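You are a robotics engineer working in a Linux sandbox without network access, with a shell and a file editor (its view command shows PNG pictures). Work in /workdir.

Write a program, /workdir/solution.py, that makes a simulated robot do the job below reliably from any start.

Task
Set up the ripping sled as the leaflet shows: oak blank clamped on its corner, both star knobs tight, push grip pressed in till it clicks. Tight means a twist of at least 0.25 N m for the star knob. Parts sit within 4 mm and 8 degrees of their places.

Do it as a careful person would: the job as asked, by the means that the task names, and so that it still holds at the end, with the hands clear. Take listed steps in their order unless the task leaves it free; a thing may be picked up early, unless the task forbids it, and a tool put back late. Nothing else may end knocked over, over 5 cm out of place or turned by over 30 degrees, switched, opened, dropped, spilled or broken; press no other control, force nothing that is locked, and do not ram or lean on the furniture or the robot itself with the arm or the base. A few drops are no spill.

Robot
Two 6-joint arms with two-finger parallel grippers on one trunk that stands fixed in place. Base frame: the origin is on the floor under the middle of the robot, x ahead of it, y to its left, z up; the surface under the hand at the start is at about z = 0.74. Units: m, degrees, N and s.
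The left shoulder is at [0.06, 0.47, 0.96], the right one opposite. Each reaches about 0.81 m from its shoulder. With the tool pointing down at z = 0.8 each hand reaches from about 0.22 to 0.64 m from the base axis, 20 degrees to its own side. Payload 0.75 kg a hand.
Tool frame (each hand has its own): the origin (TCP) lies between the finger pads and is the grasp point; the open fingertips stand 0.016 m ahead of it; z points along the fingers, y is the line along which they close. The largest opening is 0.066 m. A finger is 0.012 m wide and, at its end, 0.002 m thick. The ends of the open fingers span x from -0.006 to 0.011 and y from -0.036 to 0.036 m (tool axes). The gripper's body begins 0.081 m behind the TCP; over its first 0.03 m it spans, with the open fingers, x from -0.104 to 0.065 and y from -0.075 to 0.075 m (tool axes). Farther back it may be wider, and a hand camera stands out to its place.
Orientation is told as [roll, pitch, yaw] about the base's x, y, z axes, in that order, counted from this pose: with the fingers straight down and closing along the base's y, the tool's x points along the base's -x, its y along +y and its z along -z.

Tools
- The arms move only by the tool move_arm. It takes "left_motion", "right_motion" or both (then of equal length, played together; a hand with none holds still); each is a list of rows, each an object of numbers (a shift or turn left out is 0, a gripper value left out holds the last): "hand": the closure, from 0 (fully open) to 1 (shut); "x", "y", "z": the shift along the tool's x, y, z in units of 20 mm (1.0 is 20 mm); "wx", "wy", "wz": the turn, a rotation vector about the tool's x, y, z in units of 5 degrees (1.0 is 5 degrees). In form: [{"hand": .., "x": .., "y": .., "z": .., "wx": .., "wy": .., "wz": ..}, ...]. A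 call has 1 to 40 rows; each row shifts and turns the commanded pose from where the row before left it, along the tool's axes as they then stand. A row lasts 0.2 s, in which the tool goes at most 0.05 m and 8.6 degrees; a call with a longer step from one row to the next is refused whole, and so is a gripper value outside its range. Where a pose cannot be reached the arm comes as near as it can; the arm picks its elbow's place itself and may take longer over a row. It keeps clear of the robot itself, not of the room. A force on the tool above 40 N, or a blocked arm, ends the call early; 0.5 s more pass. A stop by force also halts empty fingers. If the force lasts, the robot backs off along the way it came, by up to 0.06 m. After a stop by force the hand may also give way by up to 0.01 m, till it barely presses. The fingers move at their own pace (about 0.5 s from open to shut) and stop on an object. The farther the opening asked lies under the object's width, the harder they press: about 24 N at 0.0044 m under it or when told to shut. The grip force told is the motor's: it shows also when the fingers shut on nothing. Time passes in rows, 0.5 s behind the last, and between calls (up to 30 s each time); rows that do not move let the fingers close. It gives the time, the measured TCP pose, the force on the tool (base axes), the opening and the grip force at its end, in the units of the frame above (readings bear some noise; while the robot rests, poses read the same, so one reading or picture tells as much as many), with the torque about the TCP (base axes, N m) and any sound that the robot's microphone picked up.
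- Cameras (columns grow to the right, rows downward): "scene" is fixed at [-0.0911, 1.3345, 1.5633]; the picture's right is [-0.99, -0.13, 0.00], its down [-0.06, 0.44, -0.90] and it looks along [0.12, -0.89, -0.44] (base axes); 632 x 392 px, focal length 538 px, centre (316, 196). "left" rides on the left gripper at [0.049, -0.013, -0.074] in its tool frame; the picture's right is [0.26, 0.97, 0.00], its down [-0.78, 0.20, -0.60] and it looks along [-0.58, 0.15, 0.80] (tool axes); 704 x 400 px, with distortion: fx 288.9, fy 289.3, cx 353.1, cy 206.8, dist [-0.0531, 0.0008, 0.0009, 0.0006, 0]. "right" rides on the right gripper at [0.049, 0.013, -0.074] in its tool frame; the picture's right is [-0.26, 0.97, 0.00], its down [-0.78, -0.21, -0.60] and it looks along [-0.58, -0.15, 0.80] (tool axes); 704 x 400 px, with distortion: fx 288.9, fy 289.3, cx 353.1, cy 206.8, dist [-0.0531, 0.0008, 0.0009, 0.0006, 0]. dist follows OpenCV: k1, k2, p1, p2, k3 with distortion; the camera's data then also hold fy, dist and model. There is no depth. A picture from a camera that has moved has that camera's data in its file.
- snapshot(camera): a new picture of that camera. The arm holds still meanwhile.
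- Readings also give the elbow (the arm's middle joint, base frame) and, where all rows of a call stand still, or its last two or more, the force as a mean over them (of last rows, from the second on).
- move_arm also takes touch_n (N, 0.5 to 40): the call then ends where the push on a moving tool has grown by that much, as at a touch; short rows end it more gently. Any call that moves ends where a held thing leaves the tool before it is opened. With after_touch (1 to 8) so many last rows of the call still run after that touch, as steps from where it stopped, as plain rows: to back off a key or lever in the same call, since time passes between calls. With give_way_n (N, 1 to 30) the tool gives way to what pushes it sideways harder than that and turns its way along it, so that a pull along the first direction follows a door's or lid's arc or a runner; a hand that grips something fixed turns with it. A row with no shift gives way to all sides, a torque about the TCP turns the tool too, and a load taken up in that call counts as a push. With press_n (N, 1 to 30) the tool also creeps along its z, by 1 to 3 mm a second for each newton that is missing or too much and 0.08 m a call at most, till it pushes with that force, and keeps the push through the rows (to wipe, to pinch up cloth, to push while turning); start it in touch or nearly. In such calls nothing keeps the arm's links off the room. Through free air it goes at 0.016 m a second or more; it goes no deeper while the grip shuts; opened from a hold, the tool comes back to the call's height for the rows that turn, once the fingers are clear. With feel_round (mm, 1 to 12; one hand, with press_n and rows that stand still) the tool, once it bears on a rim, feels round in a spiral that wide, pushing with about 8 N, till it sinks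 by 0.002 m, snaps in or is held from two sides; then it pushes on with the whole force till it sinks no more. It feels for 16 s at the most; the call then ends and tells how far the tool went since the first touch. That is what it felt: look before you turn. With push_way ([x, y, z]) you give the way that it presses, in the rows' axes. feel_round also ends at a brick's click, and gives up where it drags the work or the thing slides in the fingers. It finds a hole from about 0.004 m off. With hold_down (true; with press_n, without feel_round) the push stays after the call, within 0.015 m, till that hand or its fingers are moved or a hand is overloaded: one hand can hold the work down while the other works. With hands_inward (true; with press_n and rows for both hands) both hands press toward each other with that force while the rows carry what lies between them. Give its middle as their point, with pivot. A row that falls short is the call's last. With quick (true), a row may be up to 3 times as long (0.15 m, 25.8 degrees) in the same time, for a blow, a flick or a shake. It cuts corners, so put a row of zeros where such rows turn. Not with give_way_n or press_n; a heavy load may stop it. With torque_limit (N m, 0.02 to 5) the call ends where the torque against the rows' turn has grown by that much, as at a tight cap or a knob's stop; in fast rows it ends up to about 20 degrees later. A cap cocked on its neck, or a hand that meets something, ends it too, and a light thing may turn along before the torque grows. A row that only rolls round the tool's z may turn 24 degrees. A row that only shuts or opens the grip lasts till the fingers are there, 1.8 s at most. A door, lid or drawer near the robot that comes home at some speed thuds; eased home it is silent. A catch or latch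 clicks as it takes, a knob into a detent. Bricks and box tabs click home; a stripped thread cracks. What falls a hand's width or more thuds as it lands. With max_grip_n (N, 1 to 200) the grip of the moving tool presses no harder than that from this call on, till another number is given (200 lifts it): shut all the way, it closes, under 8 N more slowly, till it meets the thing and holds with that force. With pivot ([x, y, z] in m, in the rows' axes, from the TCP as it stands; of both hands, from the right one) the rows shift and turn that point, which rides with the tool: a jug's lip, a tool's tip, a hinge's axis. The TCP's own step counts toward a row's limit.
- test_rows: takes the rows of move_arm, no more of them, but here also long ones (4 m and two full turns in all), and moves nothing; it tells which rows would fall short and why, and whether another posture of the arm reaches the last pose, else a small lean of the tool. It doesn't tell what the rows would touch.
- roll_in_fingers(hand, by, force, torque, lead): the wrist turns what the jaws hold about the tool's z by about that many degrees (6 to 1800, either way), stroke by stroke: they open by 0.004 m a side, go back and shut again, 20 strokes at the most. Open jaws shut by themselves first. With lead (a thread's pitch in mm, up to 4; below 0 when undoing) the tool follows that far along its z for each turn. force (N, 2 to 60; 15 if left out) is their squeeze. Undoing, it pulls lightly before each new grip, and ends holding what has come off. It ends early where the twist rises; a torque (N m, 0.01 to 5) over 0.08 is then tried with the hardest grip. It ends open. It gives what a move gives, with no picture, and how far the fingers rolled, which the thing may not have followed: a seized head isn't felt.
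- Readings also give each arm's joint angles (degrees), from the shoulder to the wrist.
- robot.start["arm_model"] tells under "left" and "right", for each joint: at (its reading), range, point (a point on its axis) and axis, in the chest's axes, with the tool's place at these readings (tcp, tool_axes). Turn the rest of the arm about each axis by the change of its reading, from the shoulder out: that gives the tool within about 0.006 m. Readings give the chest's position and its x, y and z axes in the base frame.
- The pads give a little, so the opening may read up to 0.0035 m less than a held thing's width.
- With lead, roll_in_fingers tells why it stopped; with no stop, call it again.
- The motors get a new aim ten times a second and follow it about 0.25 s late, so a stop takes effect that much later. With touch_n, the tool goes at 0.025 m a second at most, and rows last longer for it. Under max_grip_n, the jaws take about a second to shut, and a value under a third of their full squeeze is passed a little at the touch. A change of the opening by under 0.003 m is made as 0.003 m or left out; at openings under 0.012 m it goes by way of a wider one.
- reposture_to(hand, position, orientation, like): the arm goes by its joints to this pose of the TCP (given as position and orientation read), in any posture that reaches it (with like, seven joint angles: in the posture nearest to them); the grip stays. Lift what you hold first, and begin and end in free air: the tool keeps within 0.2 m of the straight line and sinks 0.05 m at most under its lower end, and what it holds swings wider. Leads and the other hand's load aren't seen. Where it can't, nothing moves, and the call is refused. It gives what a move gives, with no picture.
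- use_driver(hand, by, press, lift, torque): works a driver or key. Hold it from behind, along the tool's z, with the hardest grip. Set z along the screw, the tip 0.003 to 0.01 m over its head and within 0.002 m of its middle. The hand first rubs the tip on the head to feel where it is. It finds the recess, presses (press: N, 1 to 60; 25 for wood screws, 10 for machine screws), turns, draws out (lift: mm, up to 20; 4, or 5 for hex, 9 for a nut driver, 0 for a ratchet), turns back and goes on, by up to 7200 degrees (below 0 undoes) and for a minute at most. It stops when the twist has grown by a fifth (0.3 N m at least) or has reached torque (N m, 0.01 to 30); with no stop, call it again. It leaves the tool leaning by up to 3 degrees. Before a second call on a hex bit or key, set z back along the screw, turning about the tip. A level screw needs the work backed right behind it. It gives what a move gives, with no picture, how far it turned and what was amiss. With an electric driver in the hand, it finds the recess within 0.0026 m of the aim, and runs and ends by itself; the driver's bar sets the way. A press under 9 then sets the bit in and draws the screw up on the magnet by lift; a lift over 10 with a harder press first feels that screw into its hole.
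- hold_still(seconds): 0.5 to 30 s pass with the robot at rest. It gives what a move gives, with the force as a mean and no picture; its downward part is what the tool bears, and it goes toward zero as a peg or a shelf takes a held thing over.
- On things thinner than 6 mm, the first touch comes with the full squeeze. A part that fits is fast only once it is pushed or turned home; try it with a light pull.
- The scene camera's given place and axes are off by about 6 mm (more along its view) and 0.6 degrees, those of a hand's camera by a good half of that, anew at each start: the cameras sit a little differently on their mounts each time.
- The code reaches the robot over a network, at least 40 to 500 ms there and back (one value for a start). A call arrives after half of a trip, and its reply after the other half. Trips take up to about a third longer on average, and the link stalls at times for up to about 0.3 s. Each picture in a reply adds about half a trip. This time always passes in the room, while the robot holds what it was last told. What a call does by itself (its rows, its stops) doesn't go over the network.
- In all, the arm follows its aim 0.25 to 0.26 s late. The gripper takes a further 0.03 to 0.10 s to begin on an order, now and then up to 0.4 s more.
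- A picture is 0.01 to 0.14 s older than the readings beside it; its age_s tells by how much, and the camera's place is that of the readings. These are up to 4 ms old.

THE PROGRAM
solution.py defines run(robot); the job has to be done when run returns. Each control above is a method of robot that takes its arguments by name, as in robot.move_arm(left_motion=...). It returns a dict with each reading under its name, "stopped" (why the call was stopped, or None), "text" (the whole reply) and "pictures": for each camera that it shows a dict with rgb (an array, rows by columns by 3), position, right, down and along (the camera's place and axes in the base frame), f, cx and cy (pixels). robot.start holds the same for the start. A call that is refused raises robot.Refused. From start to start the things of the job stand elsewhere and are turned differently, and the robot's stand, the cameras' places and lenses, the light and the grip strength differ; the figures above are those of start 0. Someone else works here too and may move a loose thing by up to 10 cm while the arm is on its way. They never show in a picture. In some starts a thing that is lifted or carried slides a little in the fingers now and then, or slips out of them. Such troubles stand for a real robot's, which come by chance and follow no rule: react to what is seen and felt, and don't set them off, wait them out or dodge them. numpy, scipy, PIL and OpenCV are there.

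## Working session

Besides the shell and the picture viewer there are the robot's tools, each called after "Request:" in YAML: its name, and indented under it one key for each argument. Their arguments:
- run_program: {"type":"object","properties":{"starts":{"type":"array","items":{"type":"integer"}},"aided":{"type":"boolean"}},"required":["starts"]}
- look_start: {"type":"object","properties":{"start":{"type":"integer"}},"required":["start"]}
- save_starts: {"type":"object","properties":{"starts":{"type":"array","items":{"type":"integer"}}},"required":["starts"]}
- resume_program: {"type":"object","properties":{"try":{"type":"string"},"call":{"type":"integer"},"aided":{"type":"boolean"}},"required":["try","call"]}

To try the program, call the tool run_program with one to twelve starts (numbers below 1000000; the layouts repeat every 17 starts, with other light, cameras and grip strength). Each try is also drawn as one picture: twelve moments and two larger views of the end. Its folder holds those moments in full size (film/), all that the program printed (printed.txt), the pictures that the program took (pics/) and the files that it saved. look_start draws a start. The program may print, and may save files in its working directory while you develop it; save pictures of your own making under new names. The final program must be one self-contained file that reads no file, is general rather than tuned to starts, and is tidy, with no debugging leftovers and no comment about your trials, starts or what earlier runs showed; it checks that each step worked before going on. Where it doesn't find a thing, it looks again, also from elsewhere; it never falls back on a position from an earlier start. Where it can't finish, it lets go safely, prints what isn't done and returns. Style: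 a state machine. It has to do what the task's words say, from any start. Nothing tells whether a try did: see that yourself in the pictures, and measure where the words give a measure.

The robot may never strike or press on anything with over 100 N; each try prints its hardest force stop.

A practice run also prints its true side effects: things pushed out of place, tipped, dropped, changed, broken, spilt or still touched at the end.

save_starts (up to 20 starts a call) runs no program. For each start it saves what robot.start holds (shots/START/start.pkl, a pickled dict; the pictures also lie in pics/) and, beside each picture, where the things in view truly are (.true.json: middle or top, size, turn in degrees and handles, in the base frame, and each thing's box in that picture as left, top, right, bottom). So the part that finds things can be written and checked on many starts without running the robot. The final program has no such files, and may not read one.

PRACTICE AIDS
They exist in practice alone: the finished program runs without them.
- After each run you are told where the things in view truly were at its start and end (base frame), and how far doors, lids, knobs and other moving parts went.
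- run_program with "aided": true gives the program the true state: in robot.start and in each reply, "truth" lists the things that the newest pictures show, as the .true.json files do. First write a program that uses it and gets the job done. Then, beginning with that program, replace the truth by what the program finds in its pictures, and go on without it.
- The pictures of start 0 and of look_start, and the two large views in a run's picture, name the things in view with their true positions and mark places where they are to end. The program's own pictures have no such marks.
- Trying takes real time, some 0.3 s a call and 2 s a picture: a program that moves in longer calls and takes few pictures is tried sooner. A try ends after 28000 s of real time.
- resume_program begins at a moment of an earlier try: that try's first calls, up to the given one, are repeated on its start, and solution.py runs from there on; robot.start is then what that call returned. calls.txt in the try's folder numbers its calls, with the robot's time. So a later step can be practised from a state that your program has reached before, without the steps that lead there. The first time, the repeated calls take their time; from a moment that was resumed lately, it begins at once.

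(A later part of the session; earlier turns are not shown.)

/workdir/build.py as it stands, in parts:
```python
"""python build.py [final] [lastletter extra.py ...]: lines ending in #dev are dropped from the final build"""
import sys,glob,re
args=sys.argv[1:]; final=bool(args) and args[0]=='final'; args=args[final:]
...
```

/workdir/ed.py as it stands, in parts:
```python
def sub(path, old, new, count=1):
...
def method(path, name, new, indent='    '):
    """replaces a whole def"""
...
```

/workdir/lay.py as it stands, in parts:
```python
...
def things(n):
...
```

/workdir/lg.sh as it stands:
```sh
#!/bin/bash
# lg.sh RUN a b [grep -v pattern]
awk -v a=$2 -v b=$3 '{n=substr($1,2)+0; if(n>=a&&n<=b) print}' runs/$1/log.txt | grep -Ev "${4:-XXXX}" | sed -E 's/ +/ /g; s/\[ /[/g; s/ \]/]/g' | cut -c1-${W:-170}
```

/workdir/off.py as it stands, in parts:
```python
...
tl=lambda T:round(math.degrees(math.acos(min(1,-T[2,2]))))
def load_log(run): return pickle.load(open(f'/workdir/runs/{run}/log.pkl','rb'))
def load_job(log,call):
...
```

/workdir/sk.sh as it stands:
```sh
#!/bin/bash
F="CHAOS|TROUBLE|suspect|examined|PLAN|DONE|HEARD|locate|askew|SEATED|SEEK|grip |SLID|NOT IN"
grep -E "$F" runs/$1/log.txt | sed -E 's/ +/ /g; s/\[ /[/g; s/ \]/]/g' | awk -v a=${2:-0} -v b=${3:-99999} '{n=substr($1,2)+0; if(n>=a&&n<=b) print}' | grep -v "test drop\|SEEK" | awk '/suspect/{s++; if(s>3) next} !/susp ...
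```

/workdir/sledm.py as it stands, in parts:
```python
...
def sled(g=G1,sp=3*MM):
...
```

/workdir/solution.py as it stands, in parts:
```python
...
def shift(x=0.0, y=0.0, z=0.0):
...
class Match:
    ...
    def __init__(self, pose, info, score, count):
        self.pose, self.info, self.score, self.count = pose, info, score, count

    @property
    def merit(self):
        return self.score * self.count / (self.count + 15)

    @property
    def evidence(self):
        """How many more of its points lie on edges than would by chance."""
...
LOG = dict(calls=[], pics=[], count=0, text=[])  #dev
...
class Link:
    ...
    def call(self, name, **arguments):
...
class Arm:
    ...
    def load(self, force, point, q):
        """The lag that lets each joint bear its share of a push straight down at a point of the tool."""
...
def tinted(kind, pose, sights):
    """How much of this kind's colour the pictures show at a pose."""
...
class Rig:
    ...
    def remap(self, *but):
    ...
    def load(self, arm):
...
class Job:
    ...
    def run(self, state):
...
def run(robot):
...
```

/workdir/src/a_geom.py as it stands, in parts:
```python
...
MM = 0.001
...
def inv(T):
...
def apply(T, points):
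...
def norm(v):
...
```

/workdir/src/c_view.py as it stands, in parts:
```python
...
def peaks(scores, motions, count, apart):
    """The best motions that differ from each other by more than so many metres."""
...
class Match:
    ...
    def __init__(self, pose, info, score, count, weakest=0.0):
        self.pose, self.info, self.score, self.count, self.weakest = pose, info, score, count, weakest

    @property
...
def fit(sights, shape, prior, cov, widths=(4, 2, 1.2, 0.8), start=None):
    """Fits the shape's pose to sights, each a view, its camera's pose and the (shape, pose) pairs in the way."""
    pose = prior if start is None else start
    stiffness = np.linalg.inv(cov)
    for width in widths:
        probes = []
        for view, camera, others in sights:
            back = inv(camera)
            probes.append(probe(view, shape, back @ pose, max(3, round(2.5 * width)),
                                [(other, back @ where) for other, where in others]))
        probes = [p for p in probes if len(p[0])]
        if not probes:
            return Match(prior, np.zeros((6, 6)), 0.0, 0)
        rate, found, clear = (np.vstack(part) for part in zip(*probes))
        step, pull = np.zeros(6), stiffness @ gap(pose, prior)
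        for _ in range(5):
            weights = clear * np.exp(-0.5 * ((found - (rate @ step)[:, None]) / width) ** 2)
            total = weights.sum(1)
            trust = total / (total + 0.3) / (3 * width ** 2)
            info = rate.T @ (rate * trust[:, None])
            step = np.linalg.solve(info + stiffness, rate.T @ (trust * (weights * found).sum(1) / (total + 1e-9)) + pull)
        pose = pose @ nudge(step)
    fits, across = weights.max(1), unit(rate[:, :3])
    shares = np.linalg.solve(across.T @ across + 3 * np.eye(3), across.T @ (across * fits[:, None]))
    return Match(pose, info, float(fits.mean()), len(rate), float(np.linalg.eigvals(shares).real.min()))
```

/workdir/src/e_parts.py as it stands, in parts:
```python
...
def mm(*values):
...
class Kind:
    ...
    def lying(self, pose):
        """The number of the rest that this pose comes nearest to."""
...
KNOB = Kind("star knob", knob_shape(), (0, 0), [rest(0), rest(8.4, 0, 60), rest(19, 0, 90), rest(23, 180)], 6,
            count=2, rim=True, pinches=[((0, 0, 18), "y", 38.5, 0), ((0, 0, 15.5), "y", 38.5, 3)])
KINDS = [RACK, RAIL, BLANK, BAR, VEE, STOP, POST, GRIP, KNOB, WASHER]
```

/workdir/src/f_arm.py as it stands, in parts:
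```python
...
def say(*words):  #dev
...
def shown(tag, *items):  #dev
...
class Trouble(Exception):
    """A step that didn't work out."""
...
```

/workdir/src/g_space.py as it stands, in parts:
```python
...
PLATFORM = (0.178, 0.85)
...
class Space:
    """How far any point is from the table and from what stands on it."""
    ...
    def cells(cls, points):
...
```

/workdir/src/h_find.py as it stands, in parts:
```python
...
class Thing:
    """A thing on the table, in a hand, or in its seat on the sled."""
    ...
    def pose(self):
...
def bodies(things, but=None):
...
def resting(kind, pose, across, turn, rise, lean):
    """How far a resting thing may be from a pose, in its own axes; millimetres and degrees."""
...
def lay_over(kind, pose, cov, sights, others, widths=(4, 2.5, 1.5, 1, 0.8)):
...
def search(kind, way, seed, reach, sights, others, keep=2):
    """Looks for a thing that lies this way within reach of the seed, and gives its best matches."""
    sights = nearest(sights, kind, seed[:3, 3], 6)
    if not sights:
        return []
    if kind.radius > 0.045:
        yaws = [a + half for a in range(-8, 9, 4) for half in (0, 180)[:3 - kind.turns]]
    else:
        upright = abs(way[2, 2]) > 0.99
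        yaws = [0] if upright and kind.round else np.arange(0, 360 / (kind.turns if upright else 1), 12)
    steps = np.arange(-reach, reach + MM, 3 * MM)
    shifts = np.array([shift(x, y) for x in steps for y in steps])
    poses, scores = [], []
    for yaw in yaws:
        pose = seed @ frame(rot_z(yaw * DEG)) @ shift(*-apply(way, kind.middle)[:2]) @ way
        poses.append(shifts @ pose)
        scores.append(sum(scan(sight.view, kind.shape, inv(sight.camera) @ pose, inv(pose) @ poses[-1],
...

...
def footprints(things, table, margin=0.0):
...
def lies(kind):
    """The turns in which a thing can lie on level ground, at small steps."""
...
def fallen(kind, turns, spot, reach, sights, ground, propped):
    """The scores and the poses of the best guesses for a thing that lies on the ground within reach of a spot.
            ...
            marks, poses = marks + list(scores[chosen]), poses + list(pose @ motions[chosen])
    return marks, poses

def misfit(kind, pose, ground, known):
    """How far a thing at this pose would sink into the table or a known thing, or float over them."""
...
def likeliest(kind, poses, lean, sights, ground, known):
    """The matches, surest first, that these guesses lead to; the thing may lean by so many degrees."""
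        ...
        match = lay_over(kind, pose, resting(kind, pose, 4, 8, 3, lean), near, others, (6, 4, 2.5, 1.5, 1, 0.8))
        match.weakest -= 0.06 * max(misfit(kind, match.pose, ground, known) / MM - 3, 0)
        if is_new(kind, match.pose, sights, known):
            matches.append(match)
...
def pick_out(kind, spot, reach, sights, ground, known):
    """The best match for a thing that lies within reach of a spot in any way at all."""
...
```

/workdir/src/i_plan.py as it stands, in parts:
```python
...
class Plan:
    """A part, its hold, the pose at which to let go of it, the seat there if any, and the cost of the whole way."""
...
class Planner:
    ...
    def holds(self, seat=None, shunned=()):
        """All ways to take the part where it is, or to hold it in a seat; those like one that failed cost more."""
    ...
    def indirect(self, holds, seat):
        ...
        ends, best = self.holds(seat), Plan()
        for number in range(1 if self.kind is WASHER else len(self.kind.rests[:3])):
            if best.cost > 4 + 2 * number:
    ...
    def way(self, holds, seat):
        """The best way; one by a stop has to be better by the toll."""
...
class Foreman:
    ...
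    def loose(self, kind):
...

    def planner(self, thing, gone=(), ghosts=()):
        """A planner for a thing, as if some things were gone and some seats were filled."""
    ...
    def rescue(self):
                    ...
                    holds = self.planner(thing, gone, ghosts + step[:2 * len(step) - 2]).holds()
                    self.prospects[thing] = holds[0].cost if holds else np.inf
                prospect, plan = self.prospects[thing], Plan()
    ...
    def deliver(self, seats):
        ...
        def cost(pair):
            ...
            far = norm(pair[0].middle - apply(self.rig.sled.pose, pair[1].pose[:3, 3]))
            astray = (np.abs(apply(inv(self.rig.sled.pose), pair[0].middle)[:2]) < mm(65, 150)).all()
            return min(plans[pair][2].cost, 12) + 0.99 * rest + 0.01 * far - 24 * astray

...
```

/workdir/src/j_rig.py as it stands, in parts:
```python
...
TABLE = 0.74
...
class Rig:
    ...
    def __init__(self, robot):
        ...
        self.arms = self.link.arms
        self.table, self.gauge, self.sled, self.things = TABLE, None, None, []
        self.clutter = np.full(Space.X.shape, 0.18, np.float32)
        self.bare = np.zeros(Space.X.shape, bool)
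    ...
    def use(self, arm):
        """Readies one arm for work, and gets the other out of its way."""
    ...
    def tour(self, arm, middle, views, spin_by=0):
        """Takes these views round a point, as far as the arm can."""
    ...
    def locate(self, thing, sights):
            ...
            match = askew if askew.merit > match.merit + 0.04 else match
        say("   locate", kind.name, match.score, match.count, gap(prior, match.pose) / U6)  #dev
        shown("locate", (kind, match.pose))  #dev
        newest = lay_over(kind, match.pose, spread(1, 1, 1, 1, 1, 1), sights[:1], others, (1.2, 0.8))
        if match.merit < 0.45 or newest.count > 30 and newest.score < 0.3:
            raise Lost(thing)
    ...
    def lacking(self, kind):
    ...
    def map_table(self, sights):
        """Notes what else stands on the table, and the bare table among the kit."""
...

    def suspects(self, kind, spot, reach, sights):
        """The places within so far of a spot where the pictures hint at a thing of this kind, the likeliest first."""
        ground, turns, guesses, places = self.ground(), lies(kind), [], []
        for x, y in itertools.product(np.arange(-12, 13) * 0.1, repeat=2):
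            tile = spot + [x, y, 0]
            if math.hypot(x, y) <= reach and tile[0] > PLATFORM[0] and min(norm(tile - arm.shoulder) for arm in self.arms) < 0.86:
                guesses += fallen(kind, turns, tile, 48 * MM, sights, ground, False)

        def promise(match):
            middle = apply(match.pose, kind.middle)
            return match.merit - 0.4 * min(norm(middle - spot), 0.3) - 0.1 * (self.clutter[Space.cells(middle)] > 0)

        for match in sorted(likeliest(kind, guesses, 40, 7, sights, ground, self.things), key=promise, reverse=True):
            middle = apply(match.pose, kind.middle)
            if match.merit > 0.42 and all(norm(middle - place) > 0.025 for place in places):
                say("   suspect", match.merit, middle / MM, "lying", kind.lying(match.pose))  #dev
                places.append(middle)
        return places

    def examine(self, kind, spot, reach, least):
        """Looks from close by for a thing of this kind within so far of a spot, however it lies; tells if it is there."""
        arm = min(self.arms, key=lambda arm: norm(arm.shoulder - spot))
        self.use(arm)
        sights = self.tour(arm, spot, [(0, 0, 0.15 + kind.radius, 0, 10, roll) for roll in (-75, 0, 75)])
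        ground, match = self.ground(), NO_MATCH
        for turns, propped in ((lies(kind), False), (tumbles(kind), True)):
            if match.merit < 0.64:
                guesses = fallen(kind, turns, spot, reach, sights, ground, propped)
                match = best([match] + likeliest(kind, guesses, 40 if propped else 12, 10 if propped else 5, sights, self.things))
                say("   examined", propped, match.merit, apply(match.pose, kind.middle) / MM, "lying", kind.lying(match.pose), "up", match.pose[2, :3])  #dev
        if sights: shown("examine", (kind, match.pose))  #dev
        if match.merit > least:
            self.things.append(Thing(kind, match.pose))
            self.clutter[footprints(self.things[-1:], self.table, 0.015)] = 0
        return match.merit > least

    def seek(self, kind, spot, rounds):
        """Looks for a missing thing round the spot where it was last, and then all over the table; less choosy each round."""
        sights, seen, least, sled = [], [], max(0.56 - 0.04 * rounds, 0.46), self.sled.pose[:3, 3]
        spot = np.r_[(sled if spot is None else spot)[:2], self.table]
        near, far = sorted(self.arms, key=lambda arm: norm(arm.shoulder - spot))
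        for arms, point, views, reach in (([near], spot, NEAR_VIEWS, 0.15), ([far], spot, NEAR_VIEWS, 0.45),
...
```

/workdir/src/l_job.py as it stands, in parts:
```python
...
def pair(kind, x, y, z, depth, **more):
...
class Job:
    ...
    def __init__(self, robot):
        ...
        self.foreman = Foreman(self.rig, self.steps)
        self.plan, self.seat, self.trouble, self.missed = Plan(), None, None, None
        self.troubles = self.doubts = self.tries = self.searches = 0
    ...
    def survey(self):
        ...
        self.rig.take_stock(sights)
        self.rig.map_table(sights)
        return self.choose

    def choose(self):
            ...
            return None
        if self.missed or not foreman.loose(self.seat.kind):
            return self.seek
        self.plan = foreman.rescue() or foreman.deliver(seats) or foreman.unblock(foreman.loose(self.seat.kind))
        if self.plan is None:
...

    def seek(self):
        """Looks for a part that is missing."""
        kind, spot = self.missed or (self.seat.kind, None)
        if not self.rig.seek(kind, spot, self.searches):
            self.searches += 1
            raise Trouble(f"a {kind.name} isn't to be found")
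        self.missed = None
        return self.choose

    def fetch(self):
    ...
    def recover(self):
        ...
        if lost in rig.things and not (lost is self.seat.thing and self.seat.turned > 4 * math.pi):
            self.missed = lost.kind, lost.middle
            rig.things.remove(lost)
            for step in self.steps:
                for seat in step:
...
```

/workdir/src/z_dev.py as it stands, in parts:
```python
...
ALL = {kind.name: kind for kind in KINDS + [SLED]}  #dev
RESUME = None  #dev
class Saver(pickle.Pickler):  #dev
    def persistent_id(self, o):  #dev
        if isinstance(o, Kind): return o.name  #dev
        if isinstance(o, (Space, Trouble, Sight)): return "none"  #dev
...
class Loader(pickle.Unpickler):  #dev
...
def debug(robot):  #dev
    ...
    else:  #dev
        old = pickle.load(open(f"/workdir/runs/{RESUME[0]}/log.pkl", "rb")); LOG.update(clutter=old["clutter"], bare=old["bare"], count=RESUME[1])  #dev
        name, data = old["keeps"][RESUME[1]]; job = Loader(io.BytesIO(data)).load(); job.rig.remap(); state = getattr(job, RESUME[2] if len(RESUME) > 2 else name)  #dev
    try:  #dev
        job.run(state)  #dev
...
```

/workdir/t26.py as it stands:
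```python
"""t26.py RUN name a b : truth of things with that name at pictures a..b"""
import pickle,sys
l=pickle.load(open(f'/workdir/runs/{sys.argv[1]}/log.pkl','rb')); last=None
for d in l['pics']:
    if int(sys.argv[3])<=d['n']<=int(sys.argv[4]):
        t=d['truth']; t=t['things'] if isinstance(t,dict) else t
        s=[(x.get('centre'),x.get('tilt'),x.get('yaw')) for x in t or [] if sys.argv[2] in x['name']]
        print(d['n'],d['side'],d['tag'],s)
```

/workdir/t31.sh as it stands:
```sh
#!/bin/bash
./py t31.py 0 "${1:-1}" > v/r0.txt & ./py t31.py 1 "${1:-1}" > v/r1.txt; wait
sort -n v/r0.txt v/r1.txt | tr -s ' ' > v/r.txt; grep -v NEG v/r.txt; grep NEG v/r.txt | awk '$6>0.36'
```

```bash
cd /workdir && cat > e2.py <<'EOF'
from ed import *
sub('c_view','''across.T @ (across * fits[:, None]))''','''across.T @ (across * fits[:, None]) + 3 * fits.mean() * np.eye(3))''')
sub('j_rig','''        self.table, self.gauge, self.sled, self.things = TABLE, None, None, []
''','''        self.table, self.gauge, self.sled, self.things, self.missing = TABLE, None, None, [], []
''')
sub('j_rig','''        if match.merit < 0.45 or newest''','''        if match.sureness < 0.38 or newest''')
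sub('j_rig','''say("   locate", kind.name, match.score, match.count,''','''say("   locate", kind.name, match.score, match.sureness, match.count,''')
method('j_rig','suspects','''    def suspects(self, kind, spot, reach, sights):
        """The places within so far of a spot where the pictures hint at a thing of this kind, the likeliest first."""
        ground, turns, places = self.ground(), lies(kind), []
        tiles = [spot + [x, y, 0] for x, y in itertools.product(np.arange(-12, 13) * 0.1, repeat=2) if math.hypot(x, y) <= reach]
        guesses = [fallen(kind, turns, tile, 48 * MM, sights, ground, False) for tile in tiles
                   if tile[0] > PLATFORM[0] and min(norm(tile - arm.shoulder) for arm in self.arms) < 0.86]
        poses = peaks(*map(np.concatenate, zip(*guesses)), 50, 8 * MM) if guesses else []

        def promise(match):
            middle = apply(match.pose, kind.middle)
            return match.sureness - 0.3 * min(norm(middle - spot), 0.3) - 0.1 * (self.clutter[Space.cells(middle)] > 0.04)

        for match in sorted(likeliest(kind, poses, 7, sights, ground, self.things), key=promise, reverse=True):
            middle = apply(match.pose, kind.middle)
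            if match.sureness > 0.34 and all(norm(middle - place) > 0.025 for place in places):
                say("   suspect", match.sureness, middle / MM, "lying", kind.lying(match.pose))  #dev
                places.append(middle)
        return places

    def miss(self, thing):
        """Takes a thing off the map and puts it on the list of those to look for."""
        thing.place(thing.pose)
        self.things.remove(thing)
        self.missing.append(thing)

    def recheck(self, spot, sights):
        """Misses the loose parts near a spot that aren't in their places in these pictures."""
        for thing in [thing for thing in self.things if thing.kind.pinches and not thing.carrier]:
            if norm(thing.middle - spot) < 0.06 + thing.kind.radius:
                match = lay_over(thing.kind, thing.pose, resting(thing.kind, thing.pose, 3, 5, 1.5, 3), sights,
                                 bodies(self.things, thing), (6, 4, 2, 1.2, 0.8))
                say("   recheck", thing.kind.name, match.sureness, match.count)  #dev
                if match.count > 150 and match.sureness < 0.33:
                    self.miss(thing)
''')
method('j_rig','examine','''    def examine(self, kind, spot, reach, least):
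        """Looks from close by for a thing of this kind within so far of a spot, however it lies; tells if it is there."""
        arm = min(self.arms, key=lambda arm: norm(arm.shoulder - spot))
        self.use(arm)
        sights = self.tour(arm, spot, [(0, 0, 0.15 + kind.radius, 0, 10, roll) for roll in (-75, 0, 75)])
        self.recheck(spot, sights)
        match = pick_out(kind, spot, reach, sights, self.ground(), self.things)
        say("   examined", match.sureness, match.merit, apply(match.pose, kind.middle) / MM, "lying", kind.lying(match.pose), "up", match.pose[2, :3])  #dev
        if sights: shown("examine", (kind, match.pose))  #dev
        if match.sureness > least:
            self.things.append(Thing(kind, match.pose))
            self.clutter[footprints(self.things[-1:], self.table, 0.015)] = 0
        return match.sureness > least

    def fill_gaps(self, sights):
        """Has a closer look where the survey's pictures hint at a part that is still lacking."""
        for kind in KINDS:
            places = self.suspects(kind, self.sled.pose[:3, 3], 1.2, sights) if kind.pinches and self.lacking(kind) else []
            for place in places[:3]:
                if self.lacking(kind):
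                    self.examine(kind, place, 28 * MM, 0.5)
''')
sub('j_rig','''max(0.56 - 0.04 * rounds, 0.46), self.sled.pose[:3, 3]
        spot = np.r_[(sled if spot is None else spot)[:2], self.table]''','''0.46 - 0.025 * rounds, self.sled.pose[:3, 3]
        spot = np.r_[spot[:2], self.table]''')
sub('l_job','''        self.rig.map_table(sights)
''','''        self.rig.map_table(sights)
        self.rig.fill_gaps(sights)
''')
sub('l_job','''self.plan, self.seat, self.trouble, self.missed = Plan(), None, None, None''','''self.plan, self.seat, self.trouble = Plan(), None, None''')
sub('l_job','''        if self.missed or not foreman.loose(self.seat.kind):
            return self.seek
''','''        if not self.rig.missing and not foreman.loose(self.seat.kind):
            self.rig.missing.append(Thing(self.seat.kind, self.rig.sled.pose))
        if self.rig.missing:
            return self.seek
''')
method('l_job','seek','''    def seek(self):
        """Looks for a part that is missing; one that isn't needed yet is looked for again when its turn comes."""
        thing = self.rig.missing[0]
        if not self.rig.seek(thing.kind, thing.middle, self.searches) and thing.kind is self.seat.kind:
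            self.searches += 1
            raise Trouble(f"the {thing.kind.name} isn't to be found")
        self.rig.missing.remove(thing)
        return self.choose
''')
sub('l_job','''            self.missed = lost.kind, lost.middle
            rig.things.remove(lost)
''','''            rig.miss(lost)
''')
sub('i_plan','''                    self.prospects[thing] = holds[0].cost if holds else np.inf''','''                    self.prospects[thing] = holds[0].cost if holds and not self.astray(thing) else np.inf''')
sub('i_plan','''            astray = (np.abs(apply(inv(self.rig.sled.pose), pair[0].middle)[:2]) < mm(65, 150)).all()
''','')
sub('i_plan','''0.01 * far - 24 * astray''','''0.01 * far - 24 * self.astray(pair[0])''')
sub('i_plan','''    def planner(self, thing, gone''','''    def astray(self, thing):
        """Whether a loose part lies on the sled."""
        return (np.abs(apply(inv(self.rig.sled.pose), thing.middle)[:2]) < mm(65, 150)).all()

    def planner(self, thing, gone''')
sub('h_find','''    return marks, poses''','''    return np.array(marks), np.array(poses)''')
EOF
./py e2.py; ./t31.sh | awk '$6<0.62'
```

```text
Still running in the background as job /tmp/bash_jobs.1000/a9fae65c0515 (pid 18221).
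```

```bash
cat /tmp/bash_jobs.1000/a9fae65c0515/stdout /tmp/bash_jobs.1000/a9fae65c0515/stderr | tr -s ' '; cd /workdir; cat t23.py; grep -n "^#779\|^#899\|^#1037" runs/023_start6/log.txt | head; ./sk.sh 023_start6 760 800
```

```text
7 0 601 post sure 0.54 737 tilt 90 tint 0.82 true 90 off [-2 3 -1] cpu 8
8 0 647 post sure 0.52 707 tilt 108 tint 0.90 true 109 off [-3 3 -1] cpu 8
9 0 654 post sure 0.37 675 tilt 68 tint 0.78 true 109 off [-5 3 3] cpu 8
15 0 1085 knob sure 0.48 589 tilt 179 tint 0.31 true 180 off [-3 3 2] cpu 19
20 0 1219 knob sure 0.52 616 tilt 180 tint 0.65 true 180 off [-3 3 0] cpu 5
21 0 1226 knob sure 0.60 530 tilt 180 tint 0.58 true 180 off [-3 3 0] cpu 4
22 0 1413 knob sure 0.55 605 tilt 154 tint 0.49 true 154 off [-2 3 0] cpu 20
23 0 1518 knob sure 0.58 620 tilt 177 tint 0.44 true 180 off [-3 2 0] cpu 20
24 0 1525 knob sure 0.28 448 tilt 128 tint 0.41 true 180 off [-9 10 5] cpu 14
29 0 1660 knob sure 0.55 618 tilt 176 tint 0.42 true 180 off [-3 2 -1] cpu 19
40 1 449 post sure 0.54 527 tilt 91 tint 0.90 true 90 off [7 3 0] cpu 8
41 1 456 post sure 0.48 422 tilt 91 tint 0.90 true 90 off [7 3 1] cpu 8
55 3 639 post sure 0.50 700 tilt 91 tint 0.84 true 90 off [-2 2 -1] cpu 8
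57 3 653 post sure 0.53 446 tilt 90 tint 0.75 true 90 off [-2 2 0] cpu 7
58 3 685 post sure 0.48 642 tilt 109 tint 0.86 true 110 off [-1 2 -2] cpu 8
59 3 692 post sure 0.47 635 tilt 109 tint 0.85 true 110 off [ 0 2 -1] cpu 8
74 4 307 block sure 0.29 445 tilt 89 tint 0.52 true 90 off [ -1 -10 1] cpu 12
108 6 330 stop sure 0.55 507 tilt 89 tint 0.88 true 90 off [ 2 -7 -1] cpu 10
118 6 913 knob sure 0.60 616 tilt 179 tint 0.29 true 180 off [-1 -5 0] cpu 2
122 6 1058 knob sure 0.58 214 tilt 179 tint 0.17 true 180 off [ 0 -6 0] cpu 9
5 0 333 stop sure 0.37 479 tilt 2 tint 0.59 NEG [605 521 763] cpu 5
14 0 1077 knob sure 0.43 774 tilt 66 tint 0.15 NEG [371 -36 795] cpu 19
25 0 1541 knob sure 0.40 323 tilt 93 tint 0.51 NEG [ 190 -371 758] cpu 13
27 0 1618 knob sure 0.40 113 tilt 56 tint 0.10 NEG [512 -53 751] cpu 16
31 0 1690 knob sure 0.37 799 tilt 61 tint 0.12 NEG [367 -83 801] cpu 15
32 0 1712 knob sure 0.41 529 tilt 108 tint 0.11 NEG [377 41 787] cpu 16
35 0 1829 knob sure 0.44 687 tilt 105 tint 0.10 NEG [372 -83 778] cpu 17
42 1 521 post sure 0.41 691 tilt 98 tint 0.45 NEG [741 949 750] cpu 4
63 3 771 post sure 0.37 746 tilt 91 tint 0.72 NEG [855 370 752] cpu 4
68 3 1564 knob sure 0.38 596 tilt 104 tint 0.23 NEG [466 -22 763] cpu 19
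81 5 719 knob sure 0.41 590 tilt 101 tint 0.28 NEG [421 -7 764] cpu 16
82 5 726 knob sure 0.38 624 tilt 110 tint 0.09 NEG [ 422 -158 779] cpu 17
93 5 1300 knob sure 0.37 797 tilt 90 tint 0.11 NEG [423 -24 793] cpu 18
99 5 1422 knob sure 0.40 737 tilt 106 tint 0.15 NEG [422 -2 788] cpu 21
104 5 1621 knob sure 0.42 615 tilt 76 tint 0.38 NEG [757 815 756] cpu 5
114 6 802 knob sure 0.45 639 tilt 101 tint 0.25 NEG [421 75 761] cpu 19
116 6 825 knob sure 0.38 632 tilt 102 tint 0.20 NEG [420 114 764] cpu 20
117 6 832 knob sure 0.40 687 tilt 101 tint 0.10 NEG [427 137 784] cpu 17
"""t23.py world kind ... : plan from every rest at several yaws"""
from t3 import *
def fill(job,kind):
    for step in job.steps:
        if step[0].kind is kind: return step
        for seat in step:
            l=job.foreman.loose(seat.kind)
            if l: l[0].place(job.rig.sled.pose@seat.pose); seat.thing=l[0]
            seat.done=True
name=sys.argv[1]
for kn in sys.argv[2:]:
    kind=[k for k in KINDS if kn in k.name and k.pinches][0]
    for number,way in enumerate(kind.rests[:1] if kind is WASHER else kind.rests):
        for trial in range(3):
            job=world(name); rig=job.rig; step=fill(job,kind); F=job.foreman; rng=np.random.default_rng(trial+number*10); t=F.loose(kind)[0]; seat=step[trial%len(step)]
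            for o in F.loose(kind)[1:]: rig.things.remove(o)
            sp=rig.chart([t])
            for _ in range(2000):
                P=frame(rot_z(rng.uniform(0,6.28)),(rng.uniform(.3,.68),rng.uniform(-.35,.45),rig.table))@shift(*-apply(way,kind.middle)[:2])@way
                if sp.room(P[None],kind.cloud[::5])[0]>.004: break
            t.place(P); txt=f'{kind.name} rest {number} {(t.middle[:2]/MM).round()}:'; t0=time.time()
            for it in range(6):
                p=F.deliver([seat])
                if not p: txt+=' NOPLAN'; break
                txt+=f" {p.hold.arm.side[0].upper()}{tl(t.pose@p.hold.grasp)}{'>' if p.seat else '~'}{tl(p.target@p.hold.shut)}({p.cost:.0f}) z{apply(p.hold.grasp,PAD)[2]/MM:.0f}"+('' if p.seat else f' r{kind.lying(p.target)}')
                t.place(p.target)
                if p.seat: break
            else: txt+=' ENDLESS'
            print(txt,f'{time.time()-t0:.0f}s',flush=True)
[763] SEATED? washer 0.96 94 [-0.4 -0.4 -0. -0. -0. -0.] free 0.97 [-0.4 -0.4 -0.1 -0.3 -0.2 -0.]
[763] DONE washer
[763] PLAN star knob [417.8 -82.6 751.3] left tilt 24 > 24 pad [0. 0. 18.] cost 1.17 to [502.2 187.5 827.9]
[766] locate star knob 0.79 203 [-0.7 -0.4 -0.2 -0. 0. -0.3]
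[769] locate star knob 0.75 388 [0.1 -0.1 -1.2 -0. 0. 0.4]
[773] grip 37.90 of 38.50 tool moved [-1.1 1.2 0.4 0.1 -0.4 -0.]
[777] CHAOS hover star knob [423. -84.4 833.8]
[787] suspect 0.52 [421.6 -132.5 743.3] lying 0
[787] suspect 0.43 [421.1 38.8 800.] lying 1
[794] examined False 0.47 [421.5 -132.1 741.8] lying 0 up [0.1 -0.1 1.]
[794] examined True 0.47 [421.5 -132.1 741.8] lying 0 up [-0.1 0.1 1.]
```

```bash
cd /workdir && cat > e2.py <<'EOF'
from ed import *
sub('c_view','''        self.pose, self.info, self.score, self.count, self.weakest = pose, info, score, count, weakest
''','''        self.pose, self.info, self.score, self.count = pose, info, score, count
        self.weakest, self.bonus = weakest, 0.0
''')
sub('c_view','''* self.count / (self.count + 15)

    @property
    def evidence''','''* self.count / (self.count + 15) + self.bonus

    @property
    def evidence''')
sub('h_find','''        match.weakest -= 0.06 * max(misfit(kind, match.pose, ground, known) / MM - 3, 0)
''','''        match.bonus = 0.1 * (tinted(kind, match.pose, near) - 0.5) - 30 * max(misfit(kind, match.pose, ground, known) - 3 * MM, 0)
''')
sub('z_dev','''        old = pickle.load(open(f"/workdir/runs/{RESUME[0]}/log.pkl", "rb")); LOG.update(clutter=old["clutter"], bare=old["bare"], count=RESUME[1])  #dev
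        name, data = old["keeps"][RESUME[1]]; job = Loader(io.BytesIO(data)).load(); job.rig.remap(); state = getattr(job, RESUME[2] if len(RESUME) > 2 else name)  #dev
''','''        now = np.radians(np.r_[robot.start["left_joint angles"], robot.start["right_joint angles"]])  #dev
        old = min((pickle.load(open(f"/workdir/v/ck/{name}.pkl", "rb")) for name in RESUME), key=lambda old: abs(old["clock"] - robot.start["clock"])); LOG.update(clutter=old["clutter"], bare=old["bare"], count=old["call"])  #dev
        job = Loader(io.BytesIO(old["data"])).load(); PATCH(job); job.rig.remap(); state = getattr(job, old["state"]); say("RESUMED", old["call"], old["clock"], robot.start["clock"])  #dev
''')
sub('z_dev','''RESUME = None  #dev
''','''RESUME = None  #dev
def PATCH(job):  #dev
    if not hasattr(job.rig, "missing"): job.rig.missing = [Thing(job.missed[0], shift(*job.missed[1]) @ shift(*-job.missed[0].middle))] if job.missed else []  #dev
''')
EOF
./py e2.py; sed -i '/now = np.radians(np.r_\[robot.start/d' src/z_dev.py
cat > mkres.py <<'EOF'
"""mkres.py RUN:call[:state] ... [-- extra code] -> x8.py, builds solution.py"""
import sys,pickle,os,re,subprocess
os.makedirs('v/ck',exist_ok=True); names=[]; args=sys.argv[1:]; extra=''
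if '--' in args: extra=args[-1]; args=args[:args.index('--')]
for a in args:
    run,call,*state=a.split(':'); call=int(call); name=f'{run}_{call}'; names.append(name)
    log=pickle.load(open(f'runs/{run}/log.pkl','rb')); st,data=log['keeps'][call]
    line=[l for l in log['text'] if re.match(rf'\[{call}\] [A-Z_]+ t \d+',l)][-1]
    pickle.dump(dict(clutter=log['clutter'],bare=log['bare'],call=call,state=state[0] if state else st,data=data,clock=float(line.split()[-1])),open(f'v/ck/{name}.pkl','wb')); print(name,st,line)
open('x8.py','w').write(f'RESUME = {names}  #dev\n{extra}\n')
subprocess.run(['python','build.py','z','x8.py'])
EOF
grep -E "^\[(779|1055|689)\] [A-Z]+ t" runs/023_start6/log.txt runs/023_start0/log.txt runs/023_start5/log.txt; ./py mkres.py 023_start6:779 023_start0:1055 023_start5:689; ./py lint.py; ./py t23.py 3 knob; sed -n 779,781p runs/023_start6/calls.txt | cut -c1-200
```

```text
runs/023_start6/log.txt:[779] CHOOSE t 1293
runs/023_start6/log.txt:[779] SEEK t 1293
runs/023_start0/log.txt:[1055] CHOOSE t 2094
runs/023_start0/log.txt:[1055] SEEK t 2094
runs/023_start5/log.txt:[689] CHOOSE t 1124
runs/023_start5/log.txt:[689] SEEK t 1124
023_start6_779 seek [779] SEEK t 1293
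023_start0_1055 seek [1055] SEEK t 2094
023_start5_689 seek [689] SEEK t 1124
unused ['wrap', 'rebuild', 'persistent_load', 'os', 'persistent_id', 'rays']
unknown attrs ['BINS', 'CELL', 'FAR', 'LAYER', 'LIFT', 'MOST_SEARCHES', 'MOST_STATES', 'MOST_STOPS', 'MOST_TROUBLES', 'SCATTER', 'X']
long lines [648, 1329, 1372, 1392]
star knob rest 0 [ 403. -317.]: R36>36(3) z18 1s
star knob rest 0 [ 661. -235.]: R18>18(1) z18 0s
star knob rest 0 [528. 233.]: L36>36(4) z18 0s
star knob rest 1 [ 644. -169.]: R39~36(10) z18 r1 R24>36(2) z18 5s
star knob rest 1 [490. 131.]: L24~36(4) z18 r0 R12>12(0) z18 5s
star knob rest 1 [ 660. -199.]: R23~18(7) z18 r1 R24>36(2) z18 4s
star knob rest 2 [ 455. -293.]: R44>48(5) z18 0s
star knob rest 2 [530. 218.]: L12~18(7) z18 r1 R36>24(2) z18 6s
star knob rest 2 [ 376. -279.]: R42>48(5) z18 0s
star knob rest 3 [ 463. -276.]: R48~42(22) z16 r2 L42>48(5) z18 2s
star knob rest 3 [ 557. -318.]: NOPLAN 0s
star knob rest 3 [420.  84.]: L48~42(22) z16 r2 L42>48(5) z18 3s
779 1293.2 s reposture_to
780 1300.2 s move_arm
781 1301.0 s reposture_to
```

```bash
cd /workdir && cat > e2.py <<'EOF'
from ed import *
sub('e_parts','''((0, 0, 15.5), "y", 38.5, 3)])''','''((0, 0, 15.5), "y", 38.5, 3), ((0, 0, 3), "y", 18, 1)])''')
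sub('i_plan','''len(self.kind.rests[:3])''','''len(self.kind.rests)''')
sub('i_plan','''upright = abs(way[2, 2]) > 0.99
        yaws = [0] if''','''upright = abs(way[2, 2]) > 0.99
        yaws = [0] if''')
EOF
./py e2.py;  ./py t23.py 3 knob | grep "rest [123]"; ./py t23.py 8 knob | grep "rest [13]"
```

```text
star knob rest 1 [ 644. -169.]: R39~36(10) z18 r1 R24>36(2) z18 5s
star knob rest 1 [490. 131.]: L24~36(4) z18 r0 R12>12(0) z18 6s
star knob rest 1 [ 660. -199.]: R23~18(7) z18 r1 R24>36(2) z18 4s
star knob rest 2 [ 455. -293.]: R44>48(5) z18 0s
star knob rest 2 [530. 218.]: L12~18(7) z18 r1 R36>24(2) z18 6s
star knob rest 2 [ 376. -279.]: R42>48(5) z18 0s
star knob rest 3 [ 463. -276.]: R42~48(17) z3 r2 L42>48(5) z18 7s
star knob rest 3 [ 557. -318.]: R42~48(16) z3 r2 R48>42(5) z18 8s
star knob rest 3 [420.  84.]: R42~48(17) z3 r2 L42>48(5) z18 7s
star knob rest 1 [379. 313.]: L36>24(2) z18 0s
star knob rest 1 [ 313. -189.]: R36>24(2) z18 0s
star knob rest 1 [ 660. -199.]: R23~18(7) z18 r1 L36>24(2) z18 5s
star knob rest 3 [597. 344.]: L42~48(16) z3 r2 L36>54(5) z18 10s
star knob rest 3 [326. 188.]: L42~48(17) z3 r2 L42>48(5) z18 10s
star knob rest 3 [555. 314.]: L42~48(16) z3 r2 L36>54(5) z18 10s
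```

```bash
cd /workdir && python build.py z x8.py
```

```text
(no output)
```

Request:
resume_program:
  try: "023_start6"
  call: 779
  aided: true

```text
start 6: the program ran to its end; ended at 2149 s after 484 calls; force stops 0; side effects: none; picture: runs/024_start6/film.png
truly, at the start (base frame, m): vee block middle [0.378, 0.324, 0.755], turned -131.0 degrees; end stop middle [0.394, 0.247, 0.766], turned 39.0 degrees; heel post middle [0.351, -0.091, 0.777], turned 126.0 degrees; clamp bar middle [0.499, 0.379, 0.748], turned 43.0 degrees; washer middle [0.329, -0.159, 0.753], turned -88.0 degrees; vee block middle [0.399, 0.474, 0.755], turned 52.0 degrees; end stop middle [0.691, 0.221, 0.766], turned -140.0 degrees; heel post middle [0.625, -0.156, 0.777], turned 156.0 degrees; clamp bar middle [0.606, 0.103, 0.748], turned -14.0 degrees; washer middle [0.374, -0.16, 0.753], turned -90.0 degrees; short oak blank middle [0.334, 0.091, 0.755], turned 111.0 degrees; star knob middle [0.418, -0.077, 0.751], turned -86.0 degrees; star knob middle [0.619, -0.078, 0.751], turned 4.0 degrees; push grip middle [0.463, -0.205, 0.76], turned -44.0 degrees; ripping sled middle [0.492, 0.125, 0.79], turned -90.0 degrees
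truly, at the end (base frame, m): vee block middle [0.454, 0.196, 0.768], turned 88.0 degrees; end stop middle [0.455, 0.255, 0.773], turned 88.0 degrees; heel post middle [0.529, 0.194, 0.785], turned 153.0 degrees; clamp bar middle [0.491, 0.195, 0.818], turned -92.0 degrees; washer middle [0.495, 0.195, 0.827], turned -12.0 degrees; vee block middle [0.45, 0.056, 0.768], turned 88.0 degrees; end stop middle [0.448, -0.003, 0.773], turned 88.0 degrees; heel post middle [0.525, 0.054, 0.785], turned -178.0 degrees; clamp bar middle [0.488, 0.055, 0.818], turned -92.0 degrees; washer middle [0.492, 0.054, 0.827], turned 148.0 degrees; short oak blank middle [0.452, 0.124, 0.79], turned 88.0 degrees; star knob middle [0.496, 0.195, 0.84], turned -124.0 degrees; star knob middle [0.492, 0.055, 0.84], turned 4.0 degrees; push grip middle [0.522, 0.124, 0.787], turned 167.0 degrees; rubber ring middle [0.538, 0.532, 0.744], turned -90.0 degrees; rubber ring middle [0.538, 0.6, 0.744], turned -90.0 degrees
The sled is set up.
[1024]    TWIST 0.11 after 49.16 in all 1920.20
[1066]    TWIST 0.63 after 4.66 in all 2228.52
[1244]    TWIST 0.52 after 8.29 in all 2204.65
[1259]    TWIST 0.67 after 4.38 in all 2232.90
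[1263] END cpu 39 t 2149
```

```bash
cd /workdir; ls runs | tail -2
```

```text
023_start6
024_start6
```

```bash
cd /workdir && W=150 ./lg.sh 024_start6 779 900 "lower|orbit|settle|sled |bear" | head -70; ./py t26.py 024_start6 knob 779 900 | awk '{$1="";$2=""; print}' | sed 's/^ *[a-z]* //' | uniq | cut -c1-120 | head -30
```

```text
[779] RESUMED 779 1293.00 1293.20
[779] SEEK t 0
[787] suspect 0.6040114 [421.2 -132.4 750.5] lying 3
[794] examined 0.6227013 0.67 [420.9 -132.6 751.2] lying 3 up [-0. -0. -1.]
[794] CHOOSE t 1334
[794] PLAN star knob [619.3 -84.7 751.] right tilt 42 > 42 pad [0. 0. 18.] cost 4.38 to [499.2 47.5 827.9]
[794] FETCH t 1334
[797] locate star knob 0.74 0.65 203 [-0.1 -0. -0.5 0.1 0. 0.2]
[800] askew 0.57 0.57 [0.2 0.5 0.3 0.8 -0.5 0.5]
[800] locate star knob 0.57 0.53 435 [0. 0.2 0.2 0.1 -0.1 0.2]
[802] grip 37.90 of 38.50 tool moved [-1.1 0. -0.5 0.1 -0.1 0.]
[803] CARRY t 1350
[805] behold star knob 0.53 229 [-0.1 -0.1 0.4 0.6 0.7 1.] [0.53, 0.53, 0.35, 0.27]
[805] INSERT t 1353
[807] behold star knob 0.53 229 [-0. -0. 0.1 0.1 0. 0.1] [0.53, 0.32, 0.53, 0.25]
[807] roamed 0.60 -> 0.60 162 [-0.5 0.3 0.1 -0. 0. 0.]
[813] entered [1.4 0.3 0.9]
[817] threaded [1.1 -0.5 7.5]
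[820] tug [0.6 1.3 0.1] [-0. 0.1 -0.]
[823] SCREW t 1380
[823] STROKE left 120.00 4.28 tilt 24.00
[827] knob 0.76 202 [0.2 -0.4 -0.5]
[831] knob 0.62 226 [0.2 -0.1 0.8]
[836] grip 37.70 of 38.50 tool moved [2.7 0.4 -0.2 0.1 0. -0.1]
[839] turned 180.14
[841] SCREW t 1410
[843] knob 0.67 223 [-0.5 0.5 -0.2]
[845] grip 37.50 of 38.50 tool moved [-0.4 0. 0.3 -0.2 -0.1 -0.2]
[848] turned 299.89
[850] SCREW t 1426
[852] knob 0.66 222 [-0.4 -0.2 -0.1]
[856] grip 37.50 of 38.50 tool moved [0.2 0.1 -1.6 -0.7 0.2 0.3]
[859] turned 420.20
[861] SCREW t 1445
[863] knob 0.65 222 [-1.3 0.6 -0.2]
[867] grip 37.40 of 38.50 tool moved [0.6 -0.5 0.5 -0.7 0.3 0.3]
[870] turned 540.42
[872] SCREW t 1463
[874] knob 0.64 224 [0.4 0.1 -0.3]
[877] grip 37.20 of 38.50 tool moved [-0.5 -0.3 -1.2 -0.1 -0.3 -0.2]
[880] turned 660.15
[882] SCREW t 1480
[884] knob 0.63 225 [-0.3 -0.4 -0.2]
[887] grip 37.00 of 38.50 tool moved [0.8 0.3 0.4 -0.1 0. -0.]
[890] turned 780.24
[892] SCREW t 1497
[894] knob 0.65 219 [-0.3 0.5 0.2]
[897] grip 36.90 of 38.50 tool moved [0.5 -0.1 -0.2 -0.5 0.2 0.]
[900] turned 900.51
[([0.422, -0.127, 0.751], 180, 36.0), ([0.619, -0.078, 0.751], 0, 4.0)]
[([0.422, -0.127, 0.751], 180, 36.0), ([0.498, 0.052, 0.898], 1, 73.0)]
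[([0.422, -0.127, 0.751], 180, 36.0), ([0.499, 0.055, 0.855], 1, 74.0)]
[([0.422, -0.127, 0.751], 180, 36.0), ([0.498, 0.052, 0.847], 0, 13.0)]
[([0.422, -0.127, 0.751], 180, 36.0), ([0.497, 0.053, 0.847], 0, -108.0)]
[([0.422, -0.127, 0.751], 180, 36.0), ([0.497, 0.053, 0.846], 0, 132.0)]
[([0.422, -0.127, 0.751], 180, 36.0), ([0.496, 0.053, 0.846], 0, 10.0)]
[([0.422, -0.127, 0.751], 180, 36.0), ([0.496, 0.053, 0.845], 0, -111.0)]
[([0.422, -0.127, 0.751], 180, 36.0), ([0.496, 0.053, 0.845], 0, 128.0)]
[([0.422, -0.127, 0.751], 180, 36.0), ([0.496, 0.053, 0.845], 0, 7.0)]
```

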